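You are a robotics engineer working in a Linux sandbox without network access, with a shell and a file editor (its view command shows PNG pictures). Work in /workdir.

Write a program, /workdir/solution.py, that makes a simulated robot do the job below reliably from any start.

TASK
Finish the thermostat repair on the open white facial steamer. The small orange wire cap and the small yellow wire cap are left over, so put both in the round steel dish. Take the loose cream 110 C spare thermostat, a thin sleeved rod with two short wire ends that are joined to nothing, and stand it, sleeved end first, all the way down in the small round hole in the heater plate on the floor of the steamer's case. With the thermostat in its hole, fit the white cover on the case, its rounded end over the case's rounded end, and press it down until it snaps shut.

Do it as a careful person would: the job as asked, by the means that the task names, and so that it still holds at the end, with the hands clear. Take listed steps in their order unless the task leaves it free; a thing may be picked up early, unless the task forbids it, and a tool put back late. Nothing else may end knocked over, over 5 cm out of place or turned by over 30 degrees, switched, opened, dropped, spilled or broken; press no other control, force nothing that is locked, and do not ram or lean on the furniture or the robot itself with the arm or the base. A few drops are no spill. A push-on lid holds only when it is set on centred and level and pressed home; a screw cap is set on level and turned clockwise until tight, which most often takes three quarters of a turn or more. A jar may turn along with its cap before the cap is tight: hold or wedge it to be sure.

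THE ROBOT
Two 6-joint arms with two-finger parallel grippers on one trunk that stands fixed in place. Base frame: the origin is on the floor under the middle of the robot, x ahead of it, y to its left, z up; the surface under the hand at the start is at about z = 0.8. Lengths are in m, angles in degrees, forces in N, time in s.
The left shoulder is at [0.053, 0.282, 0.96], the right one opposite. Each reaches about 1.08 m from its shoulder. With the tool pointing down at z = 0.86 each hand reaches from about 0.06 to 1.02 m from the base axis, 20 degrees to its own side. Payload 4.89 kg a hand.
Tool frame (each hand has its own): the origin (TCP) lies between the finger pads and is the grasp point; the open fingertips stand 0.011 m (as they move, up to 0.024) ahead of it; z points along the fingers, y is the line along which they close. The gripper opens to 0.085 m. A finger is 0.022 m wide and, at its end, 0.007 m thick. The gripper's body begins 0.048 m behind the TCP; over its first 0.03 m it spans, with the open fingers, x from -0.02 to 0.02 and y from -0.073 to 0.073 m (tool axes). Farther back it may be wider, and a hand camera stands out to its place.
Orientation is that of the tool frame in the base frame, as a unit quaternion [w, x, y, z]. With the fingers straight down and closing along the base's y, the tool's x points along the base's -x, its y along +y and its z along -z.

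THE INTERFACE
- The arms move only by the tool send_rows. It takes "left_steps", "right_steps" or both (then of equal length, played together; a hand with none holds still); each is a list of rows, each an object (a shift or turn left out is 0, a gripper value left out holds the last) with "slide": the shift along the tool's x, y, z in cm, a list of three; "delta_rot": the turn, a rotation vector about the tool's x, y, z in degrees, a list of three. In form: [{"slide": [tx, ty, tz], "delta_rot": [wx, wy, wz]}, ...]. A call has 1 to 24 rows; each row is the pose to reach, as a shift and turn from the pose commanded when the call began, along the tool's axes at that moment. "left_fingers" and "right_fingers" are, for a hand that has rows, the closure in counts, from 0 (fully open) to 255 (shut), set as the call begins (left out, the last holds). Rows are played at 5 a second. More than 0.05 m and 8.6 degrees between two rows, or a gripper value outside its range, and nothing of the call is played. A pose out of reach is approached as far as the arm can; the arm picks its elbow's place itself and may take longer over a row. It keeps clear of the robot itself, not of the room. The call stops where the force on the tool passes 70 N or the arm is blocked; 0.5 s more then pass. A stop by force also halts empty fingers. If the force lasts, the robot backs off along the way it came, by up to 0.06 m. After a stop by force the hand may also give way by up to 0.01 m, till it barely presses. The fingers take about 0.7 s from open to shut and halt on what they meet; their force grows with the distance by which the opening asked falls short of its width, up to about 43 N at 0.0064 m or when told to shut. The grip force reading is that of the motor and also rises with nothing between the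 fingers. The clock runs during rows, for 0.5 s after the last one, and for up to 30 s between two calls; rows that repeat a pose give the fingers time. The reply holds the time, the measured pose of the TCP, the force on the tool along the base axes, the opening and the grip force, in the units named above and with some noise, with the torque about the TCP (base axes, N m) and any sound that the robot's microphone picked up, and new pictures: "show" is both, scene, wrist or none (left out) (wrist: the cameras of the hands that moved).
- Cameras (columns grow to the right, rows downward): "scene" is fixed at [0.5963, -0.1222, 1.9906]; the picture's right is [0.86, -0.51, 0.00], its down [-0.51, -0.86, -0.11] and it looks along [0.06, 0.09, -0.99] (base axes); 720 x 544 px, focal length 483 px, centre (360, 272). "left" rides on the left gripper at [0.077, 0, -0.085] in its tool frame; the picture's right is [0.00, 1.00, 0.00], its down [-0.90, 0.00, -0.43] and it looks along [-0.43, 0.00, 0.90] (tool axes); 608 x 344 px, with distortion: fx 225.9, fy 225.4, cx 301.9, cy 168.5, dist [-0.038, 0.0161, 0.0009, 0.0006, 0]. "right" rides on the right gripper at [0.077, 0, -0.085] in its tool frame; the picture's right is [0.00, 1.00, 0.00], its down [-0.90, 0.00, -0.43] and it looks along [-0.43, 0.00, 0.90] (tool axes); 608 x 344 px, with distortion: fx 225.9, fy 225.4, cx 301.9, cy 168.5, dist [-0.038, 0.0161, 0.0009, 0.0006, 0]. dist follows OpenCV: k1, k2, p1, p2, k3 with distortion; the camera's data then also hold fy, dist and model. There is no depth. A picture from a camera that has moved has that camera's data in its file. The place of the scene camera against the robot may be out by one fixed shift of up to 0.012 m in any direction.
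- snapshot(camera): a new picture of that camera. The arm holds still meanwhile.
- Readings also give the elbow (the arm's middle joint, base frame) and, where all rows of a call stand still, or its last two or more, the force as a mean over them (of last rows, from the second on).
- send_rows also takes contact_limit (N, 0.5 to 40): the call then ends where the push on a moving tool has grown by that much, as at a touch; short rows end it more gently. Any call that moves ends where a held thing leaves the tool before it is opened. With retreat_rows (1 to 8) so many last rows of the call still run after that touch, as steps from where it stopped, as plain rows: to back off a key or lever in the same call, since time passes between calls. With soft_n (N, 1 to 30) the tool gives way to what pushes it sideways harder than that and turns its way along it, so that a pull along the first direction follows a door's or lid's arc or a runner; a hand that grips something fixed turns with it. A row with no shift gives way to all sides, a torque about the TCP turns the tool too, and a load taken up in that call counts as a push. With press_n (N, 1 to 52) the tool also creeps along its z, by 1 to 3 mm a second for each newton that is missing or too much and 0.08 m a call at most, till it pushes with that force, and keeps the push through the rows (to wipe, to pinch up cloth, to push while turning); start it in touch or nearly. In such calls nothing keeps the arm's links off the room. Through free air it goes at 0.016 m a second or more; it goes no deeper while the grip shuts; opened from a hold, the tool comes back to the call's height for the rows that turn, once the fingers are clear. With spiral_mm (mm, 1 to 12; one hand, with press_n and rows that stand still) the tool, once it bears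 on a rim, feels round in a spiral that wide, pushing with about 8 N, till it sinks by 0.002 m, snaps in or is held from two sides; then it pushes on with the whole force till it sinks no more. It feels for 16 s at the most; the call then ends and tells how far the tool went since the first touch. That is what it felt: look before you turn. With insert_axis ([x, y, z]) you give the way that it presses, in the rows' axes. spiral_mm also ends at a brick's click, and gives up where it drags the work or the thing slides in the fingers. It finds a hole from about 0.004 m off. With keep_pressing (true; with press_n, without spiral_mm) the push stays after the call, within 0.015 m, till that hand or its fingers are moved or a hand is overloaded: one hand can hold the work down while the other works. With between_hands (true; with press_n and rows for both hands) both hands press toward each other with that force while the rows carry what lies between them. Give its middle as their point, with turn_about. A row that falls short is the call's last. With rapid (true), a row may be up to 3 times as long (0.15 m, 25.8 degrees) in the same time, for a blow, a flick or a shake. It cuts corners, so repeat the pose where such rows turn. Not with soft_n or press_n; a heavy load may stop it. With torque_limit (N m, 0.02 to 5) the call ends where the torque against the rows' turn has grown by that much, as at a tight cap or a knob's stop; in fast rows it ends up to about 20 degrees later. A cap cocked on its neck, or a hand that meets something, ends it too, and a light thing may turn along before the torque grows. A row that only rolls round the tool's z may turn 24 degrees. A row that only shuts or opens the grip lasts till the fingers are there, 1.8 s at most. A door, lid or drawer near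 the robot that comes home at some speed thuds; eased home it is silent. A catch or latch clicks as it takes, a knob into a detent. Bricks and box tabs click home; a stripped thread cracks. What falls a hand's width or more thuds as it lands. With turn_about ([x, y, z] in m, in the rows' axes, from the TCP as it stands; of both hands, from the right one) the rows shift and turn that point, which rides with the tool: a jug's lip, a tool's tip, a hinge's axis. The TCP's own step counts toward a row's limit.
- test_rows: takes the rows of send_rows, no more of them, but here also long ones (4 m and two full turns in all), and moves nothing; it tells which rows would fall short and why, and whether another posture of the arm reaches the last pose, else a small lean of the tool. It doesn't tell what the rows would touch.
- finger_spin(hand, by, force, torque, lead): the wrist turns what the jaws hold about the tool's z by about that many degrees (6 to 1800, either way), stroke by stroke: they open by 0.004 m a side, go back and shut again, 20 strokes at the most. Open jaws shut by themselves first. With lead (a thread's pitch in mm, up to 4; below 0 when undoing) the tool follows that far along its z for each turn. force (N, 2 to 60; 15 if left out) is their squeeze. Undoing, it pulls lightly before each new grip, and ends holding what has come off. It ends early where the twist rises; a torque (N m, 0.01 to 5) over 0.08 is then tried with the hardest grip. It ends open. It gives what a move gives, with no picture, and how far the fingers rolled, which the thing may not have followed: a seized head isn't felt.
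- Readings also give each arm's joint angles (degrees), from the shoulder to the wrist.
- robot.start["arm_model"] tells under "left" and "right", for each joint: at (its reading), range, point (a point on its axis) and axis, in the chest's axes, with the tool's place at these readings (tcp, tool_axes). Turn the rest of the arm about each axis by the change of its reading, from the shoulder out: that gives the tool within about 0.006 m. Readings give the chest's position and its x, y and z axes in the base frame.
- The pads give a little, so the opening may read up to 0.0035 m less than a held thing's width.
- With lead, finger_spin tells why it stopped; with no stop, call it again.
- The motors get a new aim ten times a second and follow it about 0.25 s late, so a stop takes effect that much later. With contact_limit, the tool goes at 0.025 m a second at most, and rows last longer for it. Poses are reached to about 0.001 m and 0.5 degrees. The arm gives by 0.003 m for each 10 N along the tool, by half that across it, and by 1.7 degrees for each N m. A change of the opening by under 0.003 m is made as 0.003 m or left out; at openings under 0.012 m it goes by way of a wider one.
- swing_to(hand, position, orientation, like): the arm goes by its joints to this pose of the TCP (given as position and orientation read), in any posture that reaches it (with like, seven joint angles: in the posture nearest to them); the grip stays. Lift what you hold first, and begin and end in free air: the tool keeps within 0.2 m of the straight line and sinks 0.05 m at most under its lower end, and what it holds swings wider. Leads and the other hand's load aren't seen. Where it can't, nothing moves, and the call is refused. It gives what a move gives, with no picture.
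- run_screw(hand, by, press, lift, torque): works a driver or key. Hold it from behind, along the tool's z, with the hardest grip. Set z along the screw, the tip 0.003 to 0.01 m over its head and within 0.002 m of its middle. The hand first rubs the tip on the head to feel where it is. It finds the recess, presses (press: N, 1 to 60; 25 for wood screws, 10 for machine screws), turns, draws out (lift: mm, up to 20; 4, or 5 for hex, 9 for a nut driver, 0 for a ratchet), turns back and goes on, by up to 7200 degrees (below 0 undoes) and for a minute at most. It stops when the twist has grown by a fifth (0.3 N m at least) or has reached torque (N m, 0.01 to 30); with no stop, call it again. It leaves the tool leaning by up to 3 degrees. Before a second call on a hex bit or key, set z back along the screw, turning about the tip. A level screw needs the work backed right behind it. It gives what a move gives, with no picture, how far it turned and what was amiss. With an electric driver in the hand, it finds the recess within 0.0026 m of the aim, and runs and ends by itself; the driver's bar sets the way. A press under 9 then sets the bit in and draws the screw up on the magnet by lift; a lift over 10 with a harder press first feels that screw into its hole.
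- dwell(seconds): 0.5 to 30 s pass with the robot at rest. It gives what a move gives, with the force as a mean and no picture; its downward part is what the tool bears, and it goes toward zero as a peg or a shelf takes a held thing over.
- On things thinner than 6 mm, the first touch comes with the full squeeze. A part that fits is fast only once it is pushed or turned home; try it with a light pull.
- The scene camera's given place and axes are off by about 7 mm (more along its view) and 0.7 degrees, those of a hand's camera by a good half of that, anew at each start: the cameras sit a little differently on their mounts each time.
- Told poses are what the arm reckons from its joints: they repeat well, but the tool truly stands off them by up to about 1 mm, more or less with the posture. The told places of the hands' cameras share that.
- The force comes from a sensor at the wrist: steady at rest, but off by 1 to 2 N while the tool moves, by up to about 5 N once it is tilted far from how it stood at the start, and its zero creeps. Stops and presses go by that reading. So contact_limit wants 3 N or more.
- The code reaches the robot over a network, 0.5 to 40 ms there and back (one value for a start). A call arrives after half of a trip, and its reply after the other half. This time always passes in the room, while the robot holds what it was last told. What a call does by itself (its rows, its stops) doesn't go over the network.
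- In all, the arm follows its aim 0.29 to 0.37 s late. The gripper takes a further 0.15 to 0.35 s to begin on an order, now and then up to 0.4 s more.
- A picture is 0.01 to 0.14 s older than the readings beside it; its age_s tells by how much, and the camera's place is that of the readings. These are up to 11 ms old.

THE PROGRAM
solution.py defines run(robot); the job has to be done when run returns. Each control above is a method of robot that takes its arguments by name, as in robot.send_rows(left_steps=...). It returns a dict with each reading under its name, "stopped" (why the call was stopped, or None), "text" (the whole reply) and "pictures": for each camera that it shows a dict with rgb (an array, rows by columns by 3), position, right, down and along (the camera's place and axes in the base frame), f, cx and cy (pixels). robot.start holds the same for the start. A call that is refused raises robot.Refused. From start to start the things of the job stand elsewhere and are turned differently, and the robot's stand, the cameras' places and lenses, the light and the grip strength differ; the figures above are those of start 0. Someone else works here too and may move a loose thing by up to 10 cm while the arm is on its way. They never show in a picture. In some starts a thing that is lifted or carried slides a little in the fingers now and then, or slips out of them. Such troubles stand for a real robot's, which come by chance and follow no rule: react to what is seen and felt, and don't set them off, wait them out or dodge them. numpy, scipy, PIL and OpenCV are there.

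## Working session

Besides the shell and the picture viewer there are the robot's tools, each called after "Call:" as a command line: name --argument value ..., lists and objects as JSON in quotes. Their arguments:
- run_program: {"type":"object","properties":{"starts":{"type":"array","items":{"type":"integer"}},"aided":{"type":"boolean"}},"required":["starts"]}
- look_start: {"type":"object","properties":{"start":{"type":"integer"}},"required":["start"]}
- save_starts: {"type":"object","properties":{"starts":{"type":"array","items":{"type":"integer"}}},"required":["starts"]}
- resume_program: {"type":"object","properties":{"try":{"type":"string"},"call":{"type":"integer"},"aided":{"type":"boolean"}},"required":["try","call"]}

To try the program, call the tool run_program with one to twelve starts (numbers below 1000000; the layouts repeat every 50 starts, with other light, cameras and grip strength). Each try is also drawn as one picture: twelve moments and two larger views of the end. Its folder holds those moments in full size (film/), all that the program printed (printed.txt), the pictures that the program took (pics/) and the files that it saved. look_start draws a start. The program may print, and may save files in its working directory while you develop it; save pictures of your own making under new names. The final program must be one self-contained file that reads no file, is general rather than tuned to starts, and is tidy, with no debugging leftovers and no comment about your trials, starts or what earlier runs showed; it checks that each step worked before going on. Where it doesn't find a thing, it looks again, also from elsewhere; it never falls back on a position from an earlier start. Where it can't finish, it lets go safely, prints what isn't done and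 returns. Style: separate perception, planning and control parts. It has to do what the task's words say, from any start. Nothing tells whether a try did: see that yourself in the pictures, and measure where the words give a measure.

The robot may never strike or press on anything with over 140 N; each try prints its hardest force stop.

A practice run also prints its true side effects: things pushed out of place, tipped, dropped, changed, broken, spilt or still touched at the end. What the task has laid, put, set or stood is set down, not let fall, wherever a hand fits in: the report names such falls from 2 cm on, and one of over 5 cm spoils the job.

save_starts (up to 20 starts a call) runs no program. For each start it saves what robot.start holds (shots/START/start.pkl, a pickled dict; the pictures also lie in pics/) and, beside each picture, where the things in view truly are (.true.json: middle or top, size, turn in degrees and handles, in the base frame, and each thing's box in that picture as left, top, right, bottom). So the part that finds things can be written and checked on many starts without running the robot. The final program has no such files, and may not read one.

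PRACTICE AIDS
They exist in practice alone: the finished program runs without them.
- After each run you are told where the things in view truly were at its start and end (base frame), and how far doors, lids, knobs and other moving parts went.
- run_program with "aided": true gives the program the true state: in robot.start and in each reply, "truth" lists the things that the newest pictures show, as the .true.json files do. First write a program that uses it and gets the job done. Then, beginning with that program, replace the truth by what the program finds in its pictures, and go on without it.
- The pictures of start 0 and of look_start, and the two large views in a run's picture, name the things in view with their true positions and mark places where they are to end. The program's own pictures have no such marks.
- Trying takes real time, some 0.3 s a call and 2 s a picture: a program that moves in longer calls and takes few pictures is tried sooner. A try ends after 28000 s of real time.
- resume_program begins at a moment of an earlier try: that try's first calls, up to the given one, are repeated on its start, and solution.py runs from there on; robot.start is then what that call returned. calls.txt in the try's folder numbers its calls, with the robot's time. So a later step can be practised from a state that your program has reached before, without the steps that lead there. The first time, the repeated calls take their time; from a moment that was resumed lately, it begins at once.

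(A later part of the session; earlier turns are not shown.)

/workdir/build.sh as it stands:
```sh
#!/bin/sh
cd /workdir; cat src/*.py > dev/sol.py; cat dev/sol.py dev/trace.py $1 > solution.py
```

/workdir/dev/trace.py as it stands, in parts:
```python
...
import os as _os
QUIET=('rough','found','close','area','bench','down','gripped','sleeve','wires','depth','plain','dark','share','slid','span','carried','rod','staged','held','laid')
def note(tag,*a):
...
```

Call:
run_program --starts '[48,26,37,5,1,11]' --aided true

```text
start 48: the program ran to its end; ended at 421 s after 295 calls; force stops 0; side effects: none; picture: runs/041_start48/film.png
truly, at the start (base frame, m): wire cap middle [0.944, 0.266, 0.81], turned 96.0 degrees; steel parts dish middle [0.424, 0.23, 0.821], turned 89.0 degrees; wire cap middle [0.952, 0.227, 0.81], turned 79.0 degrees; spare thermostat middle [0.451, -0.2, 0.804], turned 90.0 degrees; facial steamer middle [0.695, -0.058, 0.875], turned -90.0 degrees; steam nozzle middle [0.695, -0.3, 0.87], turned to 0.0 degrees (shut 0.0, open 90.0); white switch lead middle [0.655, 0.013, 0.9]; steamer power switch middle [0.592, -0.019, 0.884], turned to -25.0 degrees (shut -25.0, open 25.0); white lamp lead middle [0.669, 0.026, 0.881]; red wire middle [0.696, -0.01, 0.884]; heat knob middle [0.595, -0.074, 0.889], turned to 35.0 degrees (shut -35.0, open 35.0); blue wire middle [0.711, 0.014, 0.871]; brown wire middle [0.669, 0.005, 0.851]; red wire splice middle [0.705, -0.048, 0.882], turned 106.0 degrees; heater wire middle [0.712, -0.002, 0.857]; thermostat lead middle [0.649, -0.03, 0.842]
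truly, at the end (base frame, m): wire cap middle [0.425, 0.247, 0.819], turned 81.0 degrees; steel parts dish middle [0.424, 0.23, 0.821], turned 89.0 degrees; wire cap middle [0.417, 0.214, 0.819], turned 81.0 degrees; facial steamer middle [0.695, -0.058, 0.875], turned -90.0 degrees; pliers middle [0.609, -0.568, 0.808], turned -15.0 degrees; steamer cord middle [0.593, 0.441, 0.807]; fuse test button middle [0.644, 0.63, 0.831], slid to -0.0 (shut 0.0, open 0.002)
truly, parts that move: steam nozzle turns from 0 (shut) to 90 (open) degrees: 0 at the start, 0 to 0 on the way, 0 at the end; steamer power switch turns from -25 (shut) to 25 (open) degrees: -25 at the start, -25 to -25 on the way, -25 at the end; heat knob turns from -35 (shut) to 35 (open) degrees: 35 at the start, 35 to 35 on the way, 35 at the end; fuse test button slides from 0 (shut) to 2 (open) mm: -0 at the start, -0 to -0 on the way, -0 at the end; breaker test button slides from 0 (shut) to 2 (open) mm: -0 at the start, -0 to -0 on the way, -0 at the end; outlet breaker turns from -25 (shut) to 25 (open) degrees: 25 at the start, 25 to 25 on the way, 25 at the end; work lamp switch turns from -25 (shut) to 25 (open) degrees: 25 at the start, 25 to 25 on the way, 25 at the end; arm set screw turns from 0 (shut) to 540 (open) degrees: 0 at the start, 0 to 0 on the way, 0 at the end
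Done: find the open steamer.
Done: put both wire caps in the dish.
Done: stand the spare thermostat in the hole.
[401 p42] seat [0.0009, -0.0019, 0.003] h0.04 0.0022 [([0.696, -0.056, 0.956], -90.0, 3, [0.935, 0.978])]
[409 p42] top 0.0015
[412 p42]    ! left None snap [0.6956, -0.071, 0.9938] h-179.88 0.0000
[413 p42]    off left [  0.3  -0.2 -17.5] [0.6954, -0.0713, 1.015] h-179.89 [28.1, 45.0, 0.0, 45.5, 90.4, 90.1, 28.2] [0.6, 0.2, 0.4] 4 {}
[414 p42]    off left [  0.4  -0.3 -17.6] [0.6955, -0.0714, 1.0149] h-179.89 [28.1, 45.0, 0.0, 45.5, 90.4, 90.1, 28.2] [0.2, 0.3, 0.3] 2 {}
Done: fit the cover and snap it shut.

start 26: the program ran to its end; ended at 429 s after 299 calls; force stops 0; side effects: none; picture: runs/041_start26/film.png
truly, at the start (base frame, m): wire cap middle [0.894, 0.266, 0.81], turned 96.0 degrees; steel parts dish middle [0.27, 0.225, 0.821], turned -167.0 degrees; wire cap middle [0.902, 0.227, 0.81], turned 79.0 degrees; spare thermostat middle [0.401, -0.2, 0.804], turned 90.0 degrees; heater hole top [0.673, -0.04, 0.819], turned -90.0 degrees; facial steamer middle [0.645, -0.058, 0.875], turned -90.0 degrees; heat knob middle [0.545, -0.074, 0.889], turned to 35.0 degrees (shut -35.0, open 35.0); arm set screw middle [0.641, -0.092, 0.886], turned to 0.0 degrees (shut 0.0, open 540.0); insulating tape middle [0.65, 0.285, 0.814], turned 50.0 degrees; steam nozzle middle [0.645, -0.3, 0.87], turned to 0.0 degrees (shut 0.0, open 90.0); steamer power switch middle [0.542, -0.019, 0.884], turned to -25.0 degrees (shut -25.0, open 25.0); wired thermostat middle [0.596, -0.082, 0.844], turned 177.0 degrees; thermostat lead middle [0.614, -0.054, 0.861]; red wire splice middle [0.655, -0.048, 0.882], turned 106.0 degrees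; steamer cord middle [0.543, 0.441, 0.807]; blackened fuse middle [0.62, 0.42, 0.803], turned -11.0 degrees
truly, at the end (base frame, m): wire cap middle [0.275, 0.241, 0.819], turned 75.0 degrees; steel parts dish middle [0.27, 0.225, 0.821], turned -167.0 degrees; wire cap middle [0.265, 0.207, 0.819], turned 75.0 degrees; facial steamer middle [0.645, -0.058, 0.875], turned -90.0 degrees; pliers middle [0.559, -0.568, 0.808], turned -15.0 degrees; fuse test button middle [0.594, 0.63, 0.831], slid to -0.0 (shut 0.0, open 0.002); steamer cord middle [0.543, 0.441, 0.807]; insulation offcut middle [0.55, -0.4, 0.802], turned 30.0 degrees; fuse tester middle [0.63, 0.63, 0.818], turned -90.0 degrees; insulation offcut middle [0.595, -0.445, 0.802], turned 110.0 degrees
truly, parts that move: heat knob turns from -35 (shut) to 35 (open) degrees: 35 at the start, 35 to 35 on the way, 35 at the end; arm set screw turns from 0 (shut) to 540 (open) degrees: 0 at the start, 0 to 0 on the way, 0 at the end; steam nozzle turns from 0 (shut) to 90 (open) degrees: 0 at the start, 0 to 0 on the way, 0 at the end; steamer power switch turns from -25 (shut) to 25 (open) degrees: -25 at the start, -25 to -25 on the way, -25 at the end; fuse test button slides from 0 (shut) to 2 (open) mm: -0 at the start, -0 to -0 on the way, -0 at the end; breaker test button slides from 0 (shut) to 2 (open) mm: -0 at the start, -0 to -0 on the way, -0 at the end; outlet breaker turns from -25 (shut) to 25 (open) degrees: 25 at the start, 25 to 25 on the way, 25 at the end; front strap screw turns from 0 (shut) to 540 (open) degrees: 0 at the start, 0 to 0 on the way, 0 at the end
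Done: find the open steamer.
Done: put both wire caps in the dish.
Done: stand the spare thermostat in the hole.
[409 p44] seat [0.0009, -0.0007, 0.003] h-0.12 0.0014 [([0.646, -0.057, 0.953], -90.0, 0, [0.937, 0.969])]
[417 p44] top 0.0004
[420 p44]    ! left None snap [0.6444, -0.0709, 0.9926] h179.89 0.0000
[421 p44]    off left [ -0.4   0.2 -17.1] [0.644, -0.0704, 1.0154] h179.89 [29.9, 37.8, 0.0, 57.8, 95.6, 90.0, 29.8] [-0.2, 0.1, -1.0] 4 {}
[422 p44]    off left [ -0.4   0.1 -17.1] [0.644, -0.0705, 1.0154] h179.89 [29.9, 37.8, 0.0, 57.8, 95.6, 90.0, 29.8] [-0.4, 0.2, -0.9] 2 {}
Done: fit the cover and snap it shut.

start 37: the program ran to its end; ended at 472 s after 320 calls; force stops 0; side effects: none; picture: runs/041_start37/film.png
truly, at the start (base frame, m): wire cap middle [0.944, 0.317, 0.81], turned 96.0 degrees; steel parts dish middle [0.414, 0.083, 0.821], turned -3.0 degrees; wire cap middle [0.952, 0.277, 0.81], turned 79.0 degrees; spare thermostat middle [0.451, -0.15, 0.804], turned 90.0 degrees; facial steamer middle [0.695, -0.007, 0.875], turned -90.0 degrees; heat knob middle [0.595, -0.024, 0.889], turned to 35.0 degrees (shut -35.0, open 35.0); steam nozzle middle [0.695, -0.25, 0.87], turned to 0.0 degrees (shut 0.0, open 90.0); steamer power switch middle [0.592, 0.031, 0.884], turned to -25.0 degrees (shut -25.0, open 25.0); wired thermostat middle [0.646, -0.032, 0.844], turned 177.0 degrees; thermostat lead middle [0.664, -0.004, 0.861]; red wire splice middle [0.705, 0.002, 0.882], turned 106.0 degrees; red wire middle [0.696, 0.04, 0.884]; blue wire middle [0.711, 0.064, 0.871]; heater wire middle [0.712, 0.048, 0.857]; insulating tape middle [0.755, 0.195, 0.814], turned -70.0 degrees; insulating tape middle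 [0.7, 0.335, 0.814], turned 50.0 degrees
truly, at the end (base frame, m): wire cap middle [0.422, 0.098, 0.819], turned 62.0 degrees; steel parts dish middle [0.414, 0.083, 0.821], turned -3.0 degrees; wire cap middle [0.405, 0.068, 0.819], turned 62.0 degrees; facial steamer middle [0.695, -0.008, 0.875], turned -90.0 degrees; steamer cord middle [0.594, 0.491, 0.807]; pliers middle [0.609, -0.518, 0.808], turned -15.0 degrees
truly, parts that move: heat knob turns from -35 (shut) to 35 (open) degrees: 35 at the start, 35 to 35 on the way, 35 at the end; steam nozzle turns from 0 (shut) to 90 (open) degrees: 0 at the start, 0 to 0 on the way, 0 at the end; steamer power switch turns from -25 (shut) to 25 (open) degrees: -25 at the start, -25 to -25 on the way, -25 at the end; fuse test button slides from 0 (shut) to 2 (open) mm: -0 at the start, -0 to -0 on the way, -0 at the end; breaker test button slides from 0 (shut) to 2 (open) mm: -0 at the start, -0 to -0 on the way, -0 at the end; outlet breaker turns from -25 (shut) to 25 (open) degrees: 25 at the start, 25 to 25 on the way, 25 at the end; work lamp switch turns from -25 (shut) to 25 (open) degrees: 25 at the start, 25 to 25 on the way, 25 at the end; arm set screw turns from 0 (shut) to 540 (open) degrees: 0 at the start, 0 to 0 on the way, 0 at the end
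Done: find the open steamer.
Done: put both wire caps in the dish.
Done: stand the spare thermostat in the hole.
[317 p36]    ! right stopped in row 19 (right hand): the held thing left the tool; the commanded pose is now the measured one None [0.8673, -0.2209, 0.8326] h91.95 0.0000
Trouble: the cover slipped out of the right hand.
[448 p44] seat [0.0002, 0.0009, 0.003] h-0.19 0.0013 [([0.695, -0.007, 0.953], -90.0, 0, [0.937, 0.969])]
[458 p44] top 0.0001
[463 p44]    ! left None snap [0.6958, -0.0199, 0.9923] h179.54 0.0000
[464 p44]    off left [  0.7  -0.6 -22.6] [0.6962, -0.02, 1.0099] h179.66 [24.8, 39.7, 0.0, 55.4, 95.2, 90.3, 24.4] [-0.7, -0.9, -0.4] 4 {}
[465 p44]    off left [  0.7  -0.6 -22.6] [0.6962, -0.02, 1.0099] h179.66 [24.8, 39.7, 0.0, 55.4, 95.1, 90.3, 24.4] [-0.8, -0.9, -0.4] 2 {}
Done: fit the cover and snap it shut.

start 5: the program ran to its end; ended at 452 s after 311 calls; force stops 0; side effects: none; picture: runs/041_start5/film.png
truly, at the start (base frame, m): wire cap middle [0.894, 0.366, 0.81], turned 96.0 degrees; steel parts dish middle [0.289, 0.328, 0.821], turned -160.0 degrees; wire cap middle [0.902, 0.327, 0.81], turned 79.0 degrees; spare thermostat middle [0.401, -0.1, 0.804], turned 90.0 degrees; heater hole top [0.673, 0.06, 0.819], turned -90.0 degrees; facial steamer middle [0.645, 0.042, 0.875], turned -90.0 degrees; steam nozzle middle [0.645, -0.2, 0.87], turned to 0.0 degrees (shut 0.0, open 90.0); heat knob middle [0.545, 0.026, 0.889], turned to 35.0 degrees (shut -35.0, open 35.0); arm set screw middle [0.641, 0.008, 0.886], turned to 0.0 degrees (shut 0.0, open 540.0); front strap screw middle [0.621, 0.002, 0.86], turned to 0.0 degrees (shut 0.0, open 540.0); insulating tape middle [0.65, 0.385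, 0.814], turned 50.0 degrees; wired thermostat middle [0.596, 0.018, 0.844], turned 177.0 degrees; steamer power switch middle [0.542, 0.081, 0.884], turned to -25.0 degrees (shut -25.0, open 25.0); red wire splice middle [0.655, 0.052, 0.882], turned 106.0 degrees; thermostat lead middle [0.614, 0.046, 0.861]; insulating tape middle [0.705, 0.245, 0.814], turned -70.0 degrees
truly, at the end (base frame, m): wire cap middle [0.286, 0.344, 0.819], turned 101.0 degrees; steel parts dish middle [0.289, 0.328, 0.821], turned -160.0 degrees; wire cap middle [0.292, 0.311, 0.819], turned 101.0 degrees; facial steamer middle [0.645, 0.042, 0.875], turned -90.0 degrees; steamer cord middle [0.543, 0.541, 0.807]; pliers middle [0.559, -0.468, 0.808], turned -15.0 degrees; blackened fuse middle [0.62, 0.52, 0.803], turned -11.0 degrees
truly, parts that move: steam nozzle turns from 0 (shut) to 90 (open) degrees: 0 at the start, 0 to 0 on the way, 0 at the end; heat knob turns from -35 (shut) to 35 (open) degrees: 35 at the start, 35 to 35 on the way, 35 at the end; arm set screw turns from 0 (shut) to 540 (open) degrees: 0 at the start, 0 to 0 on the way, 0 at the end; front strap screw turns from 0 (shut) to 540 (open) degrees: 0 at the start, 0 to 0 on the way, 0 at the end; steamer power switch turns from -25 (shut) to 25 (open) degrees: -25 at the start, -25 to -25 on the way, -25 at the end; fuse test button slides from 0 (shut) to 2 (open) mm: -0 at the start, -0 to -0 on the way, -0 at the end; rear strap screw turns from 0 (shut) to 540 (open) degrees: 0 at the start, 0 to 0 on the way, 0 at the end; corner plate screw turns from 0 (shut) to 540 (open) degrees: 0 at the start, 0 to 0 on the way, 0 at the end
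Done: find the open steamer.
Done: put both wire caps in the dish.
Done: stand the spare thermostat in the hole.
[434 p45] seat [0.0007, 0.0004, 0.003] h-0.01 0.0008 [([0.645, 0.043, 0.953], -90.0, 0, [0.937, 0.969])]
[442 p45] top 0.0005
[443 p45]    ! left None snap [0.6456, 0.0289, 0.9928] h180.00 0.0000
[445 p45]    off left [ 0.2 -0.3 -9.9] [0.6451, 0.0292, 1.0226] h180.00 [23.0, 28.9, 0.0, 70.9, 99.8, 90.6, 23.0] [-0.5, -0.1, 0.0] 4 {}
[446 p45]    off left [ 0.2 -0.3 -9.9] [0.6451, 0.0292, 1.0226] h180.00 [23.0, 28.9, 0.0, 70.9, 99.8, 90.6, 23.0] [-0.5, -0.2, 0.2] 2 {}
Done: fit the cover and snap it shut.

start 1: the program ran to its end; ended at 441 s after 302 calls; force stops 0; side effects: none; picture: runs/041_start1/film.png
truly, at the start (base frame, m): wire cap middle [0.894, 0.316, 0.81], turned 96.0 degrees; steel parts dish middle [0.292, 0.234, 0.821], turned -7.0 degrees; wire cap middle [0.902, 0.277, 0.81], turned 79.0 degrees; spare thermostat middle [0.401, -0.15, 0.804], turned 90.0 degrees; heater hole top [0.673, 0.01, 0.819], turned -90.0 degrees; facial steamer middle [0.645, -0.008, 0.875], turned -90.0 degrees; steam nozzle middle [0.645, -0.25, 0.87], turned to 0.0 degrees (shut 0.0, open 90.0); heat knob middle [0.545, -0.024, 0.889], turned to 35.0 degrees (shut -35.0, open 35.0); wired thermostat middle [0.596, -0.032, 0.844], turned 177.0 degrees; steamer power switch middle [0.542, 0.031, 0.884], turned to -25.0 degrees (shut -25.0, open 25.0); thermostat lead middle [0.614, -0.004, 0.861]; red wire splice middle [0.655, 0.002, 0.882], turned 106.0 degrees; red wire middle [0.646, 0.04, 0.884]; thermostat lead middle [0.599, 0.02, 0.842]; brown wire splice middle [0.619, 0.015, 0.842], turned 16.0 degrees; fuse test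 button middle [0.594, 0.68, 0.831], slid to -0.0 (shut 0.0, open 0.002)
truly, at the end (base frame, m): wire cap middle [0.295, 0.251, 0.819], turned 78.0 degrees; steel parts dish middle [0.292, 0.234, 0.821], turned -7.0 degrees; wire cap middle [0.289, 0.218, 0.819], turned 78.0 degrees; facial steamer middle [0.645, -0.008, 0.875], turned -90.0 degrees; steamer cord middle [0.543, 0.491, 0.807]; pliers middle [0.559, -0.518, 0.808], turned -15.0 degrees; blackened fuse middle [0.62, 0.47, 0.803], turned -11.0 degrees
truly, parts that move: steam nozzle turns from 0 (shut) to 90 (open) degrees: 0 at the start, 0 to 0 on the way, 0 at the end; heat knob turns from -35 (shut) to 35 (open) degrees: 35 at the start, 35 to 35 on the way, 35 at the end; steamer power switch turns from -25 (shut) to 25 (open) degrees: -25 at the start, -25 to -25 on the way, -25 at the end; fuse test button slides from 0 (shut) to 2 (open) mm: -0 at the start, -0 to -0 on the way, -0 at the end; breaker test button slides from 0 (shut) to 2 (open) mm: -0 at the start, -0 to -0 on the way, -0 at the end; outlet breaker turns from -25 (shut) to 25 (open) degrees: 25 at the start, 25 to 25 on the way, 25 at the end; work lamp switch turns from -25 (shut) to 25 (open) degrees: 25 at the start, 25 to 25 on the way, 25 at the end; arm set screw turns from 0 (shut) to 540 (open) degrees: 0 at the start, 0 to 0 on the way, 0 at the end
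Done: find the open steamer.
Done: put both wire caps in the dish.
Done: stand the spare thermostat in the hole.
[416 p47] seat [0.0009, -0.0003, 0.003] h0.05 0.0011 [([0.645, -0.007, 0.956], -90.0, 3, [0.935, 0.978])]
[426 p47] top 0.0009
[429 p47]    ! left None snap [0.646, -0.0193, 0.9931] h-179.54 0.0000
[431 p47]    off left [  0.4   0.6 -16.6] [0.646, -0.0191, 1.0159] h-179.66 [26.6, 33.4, 0.0, 64.9, 98.0, 90.9, 27.0] [0.7, -0.5, 0.1] 4 {}
[432 p47]    off left [  0.5   0.5 -16.7] [0.6461, -0.0192, 1.0158] h-179.66 [26.6, 33.4, 0.0, 64.9, 97.9, 90.8, 27.0] [0.3, -0.2, 0.0] 2 {}
Done: fit the cover and snap it shut.
[439 p47]    off left [-3.3 -3.2  8.3] [0.3567, 0.5568, 1.1583] h-179.66 [-48.5, -26.8, 0.0, 108.1, 82.0, 90.5, -48.1] [0.9, -0.5, 0.2] 18 {}
[440 p47]    off left [-3.  -3.2  8.4] [0.357, 0.5568, 1.1584] h-179.66 [-48.5, -26.8, 0.0, 108.0, 82.0, 90.6, -48.0] [0.8, -0.5, 0.3] 2 {}

start 11: the program ran to its end; ended at 433 s after 287 calls; force stops 0; side effects: none; picture: runs/041_start11/film.png
truly, at the start (base frame, m): wire cap middle [0.944, 0.266, 0.81], turned 96.0 degrees; steel parts dish middle [0.377, -0.012, 0.821], turned 23.0 degrees; wire cap middle [0.952, 0.227, 0.81], turned 79.0 degrees; spare thermostat middle [0.451, -0.2, 0.804], turned 90.0 degrees; heater hole top [0.723, -0.04, 0.819], turned -90.0 degrees; facial steamer middle [0.695, -0.058, 0.875], turned -90.0 degrees; heat knob middle [0.595, -0.074, 0.889], turned to 35.0 degrees (shut -35.0, open 35.0); steamer power switch middle [0.592, -0.019, 0.884], turned to -25.0 degrees (shut -25.0, open 25.0); steam nozzle middle [0.695, -0.3, 0.87], turned to 0.0 degrees (shut 0.0, open 90.0); wired thermostat middle [0.646, -0.082, 0.844], turned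 177.0 degrees; thermostat lead middle [0.664, -0.054, 0.861]; red wire splice middle [0.705, -0.048, 0.882], turned 106.0 degrees; thermostat lead middle [0.649, -0.03, 0.842]; red wire middle [0.696, -0.01, 0.884]; brown wire middle [0.669, 0.005, 0.851]; blue wire middle [0.711, 0.014, 0.871]
truly, at the end (base frame, m): wire cap middle [0.386, 0.0, 0.819], turned 51.0 degrees; steel parts dish middle [0.377, -0.012, 0.821], turned 23.0 degrees; wire cap middle [0.364, -0.024, 0.819], turned 51.0 degrees; facial steamer middle [0.695, -0.061, 0.875], turned -90.0 degrees; pliers middle [0.609, -0.568, 0.808], turned -15.0 degrees; steamer cord middle [0.595, 0.438, 0.807]
truly, parts that move: heat knob turns from -35 (shut) to 35 (open) degrees: 35 at the start, 35 to 35 on the way, 35 at the end; steamer power switch turns from -25 (shut) to 25 (open) degrees: -25 at the start, -25 to -25 on the way, -25 at the end; steam nozzle turns from 0 (shut) to 90 (open) degrees: 0 at the start, 0 to 0 on the way, -0 at the end; fuse test button slides from 0 (shut) to 2 (open) mm: -0 at the start, -0 to -0 on the way, -0 at the end; breaker test button slides from 0 (shut) to 2 (open) mm: -0 at the start, -0 to -0 on the way, -0 at the end; outlet breaker turns from -25 (shut) to 25 (open) degrees: 25 at the start, 25 to 25 on the way, 25 at the end; work lamp switch turns from -25 (shut) to 25 (open) degrees: 25 at the start, 25 to 25 on the way, 25 at the end; rear strap screw turns from 0 (shut) to 540 (open) degrees: 0 at the start, 0 to 0 on the way, 0 at the end
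Done: find the open steamer.
Done: put both wire caps in the dish.
Done: stand the spare thermostat in the hole.
[412 p41] seat [0.001, 0.0005, 0.003] h-0.07 0.0012 [([0.695, -0.057, 0.953], -90.0, 0, [0.937, 0.969])]
[420 p41] top 0.0039
[422 p41]    ! left None snap [0.6944, -0.071, 0.9928] h179.66 0.0000
[423 p41]    off left [ -0.6  -0.3 -13.7] [0.6945, -0.0707, 1.0188] h179.66 [28.3, 44.7, 0.0, 45.4, 90.2, 90.5, 28.0] [0.0, 0.1, -0.7] 4 {}
[424 p41]    off left [ -0.6  -0.3 -13.7] [0.6945, -0.0707, 1.0188] h179.66 [28.3, 44.7, 0.0, 45.4, 90.2, 90.5, 28.0] [0.0, -0.1, -0.8] 2 {}
Done: fit the cover and snap it shut.
```

View /workdir/runs/041_start48/film.png

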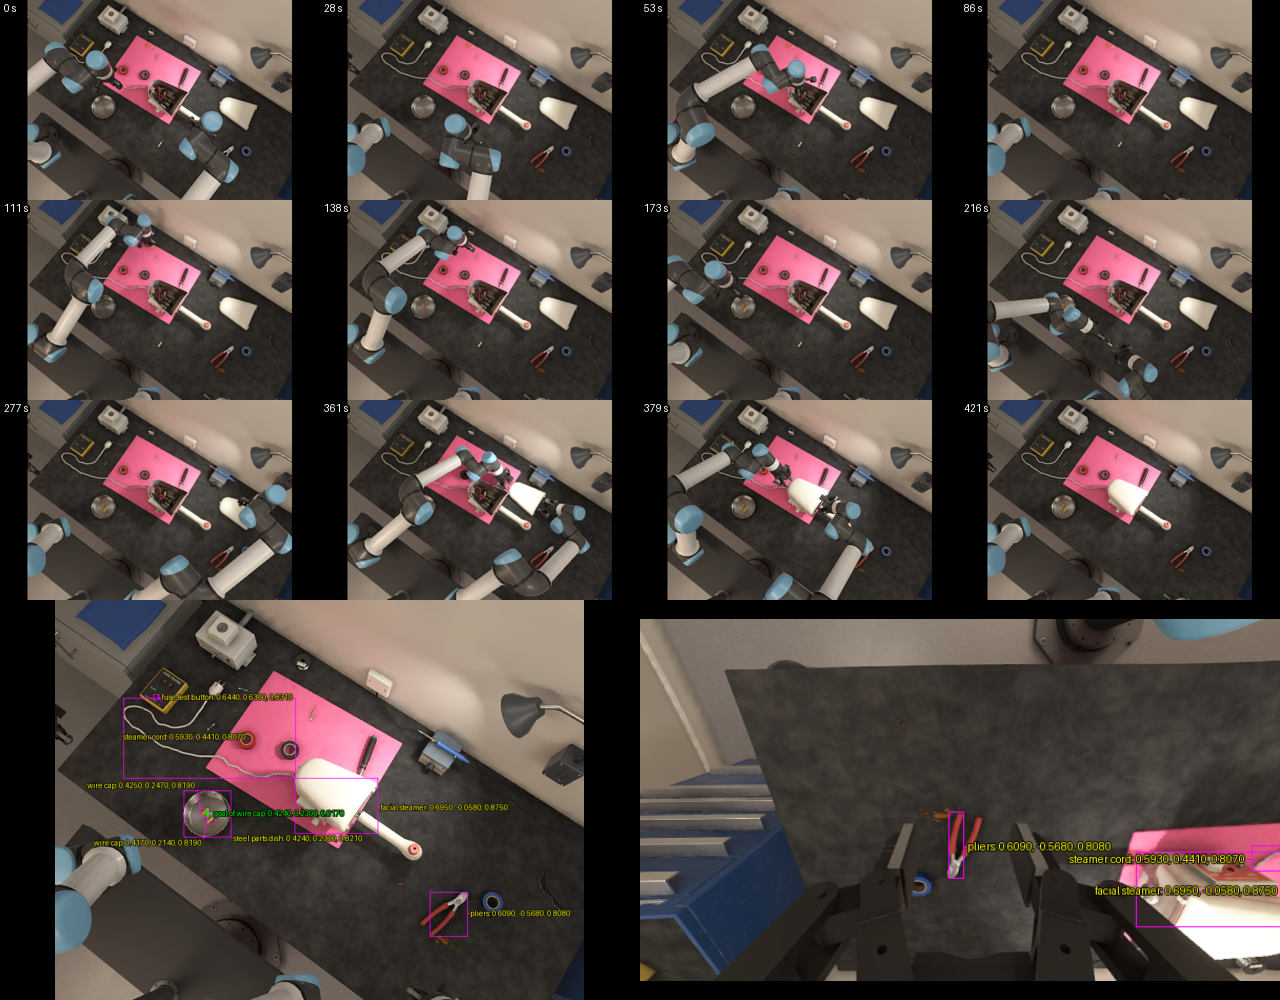

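```bash
cd /workdir; for s in 11 48 37; do echo == $s; sed -n '/Done: stand/,$p' runs/041_start$s/log.txt | cut -c1-200 | grep -v "share\|dark\| off "; done; ls runs/041_start11/film
```

```text
== 11
Done: stand the spare thermostat in the hole.
[284 p35] close steamer [0.6951, -0.0574, 0.945] h90.04
[284 p35] found cover [0.9018, -0.476, 0.809] h98.00
[297 p36] close cover [0.9016, -0.4754, 0.809] h97.90
[313 p36] bench [0.8848, -0.3531, 0.8231] h98.19
[317 p36] gripped [0.8864, -0.3612, 0.8243] h98.19 0.0100
[332 p36] slid [0.8622, -0.1373, 0.8297] h91.95 0.0100
[350 p38] staged [0.8662, -0.2543, 0.809] h92.04 [0.8663, -0.2562, 0.8135] h91.90 [ 0.  -1.7 -0.1] [([0.866, -0.258, 0.819], -88.0, 1, [0.8, 0.837])]
[360 p38] bench [0.8609, -0.1202, 0.8298] h-88.27
[371 p38] bench [0.8709, -0.3948, 0.8226] h92.28
[375 p38] span 0.2537 [0.8675, -0.2572, 0.8273] h91.58
[377 p40] held [0.8665, -0.2551, 0.8302] h91.95 [0.0021, 0.0009, -0.0166] h0.39 [0.   0.19 0.39] [([0.867, -0.256, 0.838], -88.0, 1, [0.821, 0.856])]
[381 p40] carried 0.2539 15.7980 [-0.0005  0.0013  0.0006] 0.0451 [([0.865, -0.225, 0.983], -88.0, 1, [0.964, 1.001])]
[387 p40] carried 0.2540 17.1419 [-0.0001 -0.0006 -0.0015] -0.3242 [([0.697, -0.059, 0.98], -90.0, 1, [0.962, 0.998])]
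[389 p40] carried 0.2544 17.6447 [ 0.0006  0.0004 -0.0004] -0.0755 [([0.697, -0.058, 0.965], -89.0, 0, [0.948, 0.981])]
[390 p40] carried 0.2541 16.9488 [-0.0006  0.0001  0.0004] -0.0534 [([0.696, -0.058, 0.965], -89.0, 1, [0.948, 0.983])]
[392 p40] laid 0.2550 [-0.0009 -0.0001 -0.0095] [0.0, 1.6, 0.1] [0.5, -1.7, 0.3] [([0.696, -0.058, 0.955], -89.0, 0, [0.938, 0.972])]
[412 p41] seat [0.001, 0.0005, 0.003] h-0.07 0.0012 [([0.695, -0.057, 0.953], -90.0, 0, [0.937, 0.969])]
[420 p41] top 0.0039
[422 p41]    ! left None snap [0.6944, -0.071, 0.9928] h179.66 0.0000
Done: fit the cover and snap it shut.
== 48
Done: stand the spare thermostat in the hole.
[266 p36] close steamer [0.6952, -0.0581, 0.945] h89.91
[266 p36] found cover [0.9013, -0.4768, 0.809] h98.04
[279 p37] close cover [0.9014, -0.4757, 0.809] h97.92
[294 p37] bench [0.8843, -0.3528, 0.8234] h97.70
[298 p37] gripped [0.8851, -0.3609, 0.8237] h97.70 0.0100
[326 p37] slid [0.8623, -0.1381, 0.8289] h91.46 0.0100
[342 p39] staged [0.8659, -0.2554, 0.809] h91.91 [0.8654, -0.2572, 0.8147] h91.69 [ 0.  -0.9 -0.2] [([0.866, -0.258, 0.819], -88.0, 1, [0.8, 0.837])]
[352 p39] bench [0.8603, -0.1198, 0.8311] h-87.94
[361 p39] bench [0.8687, -0.3954, 0.8228] h91.69
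[366 p39] span 0.2535 [0.8648, -0.2568, 0.8278] h91.20
[368 p41] held [0.8667, -0.2562, 0.8285] h90.99 [0.0006, -0.0012, -0.0184] h-0.32 [ 0.   -0.3  -0.32] [([0.867, -0.255, 0.838], -89.0, 1, [0.819, 0.856])]
[372 p41] carried 0.2541 13.3677 [-0.0002  0.0002  0.0001] -0.0241 [([0.867, -0.225, 0.983], -89.0, 1, [0.966, 1.0])]
[378 p41] carried 0.2540 18.0258 [-0.0002 -0.0004  0.0002] 0.4056 [([0.696, -0.057, 0.983], -89.0, 1, [0.966, 1.001])]
[379 p41] carried 0.2540 17.1869 [-0.0007 -0.0001  0.0007] 0.1800 [([0.695, -0.057, 0.968], -90.0, 1, [0.95, 0.986])]
[380 p41] carried 0.2544 17.2509 [ 0.0006  0.0002 -0.0007] -0.3386 [([0.696, -0.057, 0.966], -90.0, 1, [0.949, 0.984])]
[382 p41] laid 0.2550 [ 0.0006  0.0005 -0.0084] [1.7, 3.2, 0.9] [0.1, -1.0, -0.2] [([0.696, -0.057, 0.958], -90.0, 1, [0.94, 0.977])]
[401 p42] seat [0.0009, -0.0019, 0.003] h0.04 0.0022 [([0.696, -0.056, 0.956], -90.0, 3, [0.935, 0.978])]
[409 p42] top 0.0015
[412 p42]    ! left None snap [0.6956, -0.071, 0.9938] h-179.88 0.0000
Done: fit the cover and snap it shut.
== 37
Done: stand the spare thermostat in the hole.
[278 p35] close steamer [0.6951, -0.0065, 0.945] h89.96
[278 p35] found cover [0.9022, -0.4262, 0.809] h98.04
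[291 p36] close cover [0.9029, -0.4262, 0.809] h97.93
[307 p36] bench [0.8865, -0.3034, 0.8228] h98.11
[311 p36] gripped [0.8876, -0.3117, 0.8231] h98.11 0.0100
[317 p36]    ! right stopped in row 19 (right hand): the held thing left the tool; the commanded pose is now the measured one None [0.8673, -0.2209, 0.8326] h91.95 0.0000
Trouble: the cover slipped out of the right hand.
[332 p38] close steamer [0.6955, -0.0064, 0.945] h90.01
[343 p39] close cover [0.8723, -0.3556, 0.809] h92.32
[356 p39] bench [0.8679, -0.2315, 0.8229] h92.43
[360 p39] gripped [0.8681, -0.24, 0.8233] h92.43 0.0100
[372 p39] slid [0.8636, -0.0858, 0.8288] h91.94 0.0100
[388 p41] staged [0.8665, -0.2034, 0.809] h92.01 [0.8679, -0.2041, 0.811] h91.86 [-0.  -1.3 -0.1] [([0.867, -0.206, 0.819], -88.0, 1, [0.8, 0.837])]
[399 p41] bench [0.8608, -0.0695, 0.8295] h-88.31
[409 p41] bench [0.8732, -0.3422, 0.8222] h92.09
[414 p41] span 0.2550 [0.8691, -0.2048, 0.8272] h92.07
[415 p43] held [0.8679, -0.2004, 0.8287] h92.02 [0.0042, 0.001, -0.0181] h-0.01 [-0.   -0.27 -0.01] [([0.868, -0.203, 0.838], -88.0, 1, [0.82, 0.856])]
[419 p43] carried 0.2549 14.3822 [-0.0003  0.0005 -0.0004] -0.2014 [([0.866, -0.173, 0.983], -88.0, 1, [0.965, 1.001])]
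[425 p43] carried 0.2545 15.7497 [ 0.0003  0.0001 -0.0003] 0.1181 [([0.695, -0.009, 0.983], -90.0, 1, [0.966, 1.0])]
[426 p43] carried 0.2547 15.1907 [-0.      0.0002  0.0005] -0.0619 [([0.695, -0.008, 0.968], -90.0, 1, [0.95, 0.986])]
[428 p43] carried 0.2548 15.5448 [0.0001 0.0002 0.0001] -0.0394 [([0.695, -0.008, 0.967], -90.0, 1, [0.95, 0.985])]
[430 p43] laid 0.2552 [ 0.0001  0.0008 -0.0104] [1.2, 4.7, 1.5] [0.7, -2.8, -1.1] [([0.695, -0.008, 0.957], -90.0, 1, [0.939, 0.975])]
[448 p44] seat [0.0002, 0.0009, 0.003] h-0.19 0.0013 [([0.695, -0.007, 0.953], -90.0, 0, [0.937, 0.969])]
[458 p44] top 0.0001
[463 p44]    ! left None snap [0.6958, -0.0199, 0.9923] h179.54 0.0000
Done: fit the cover and snap it shut.
00_0s.png
01_29s.png
02_55s.png
03_87s.png
04_116s.png
05_145s.png
06_182s.png
07_226s.png
08_291s.png
09_371s.png
10_389s.png
11_433s.png
```

```bash
cd /workdir && python3 - <<'EOF'
s=open('dev/trace.py').read()
s=s.replace("'held','laid')","'held','laid','   off','top','seat')")
open('dev/trace.py','w').write(s)
EOF
./build.sh; cp -r src src_old6
```

```text
(no output)
```

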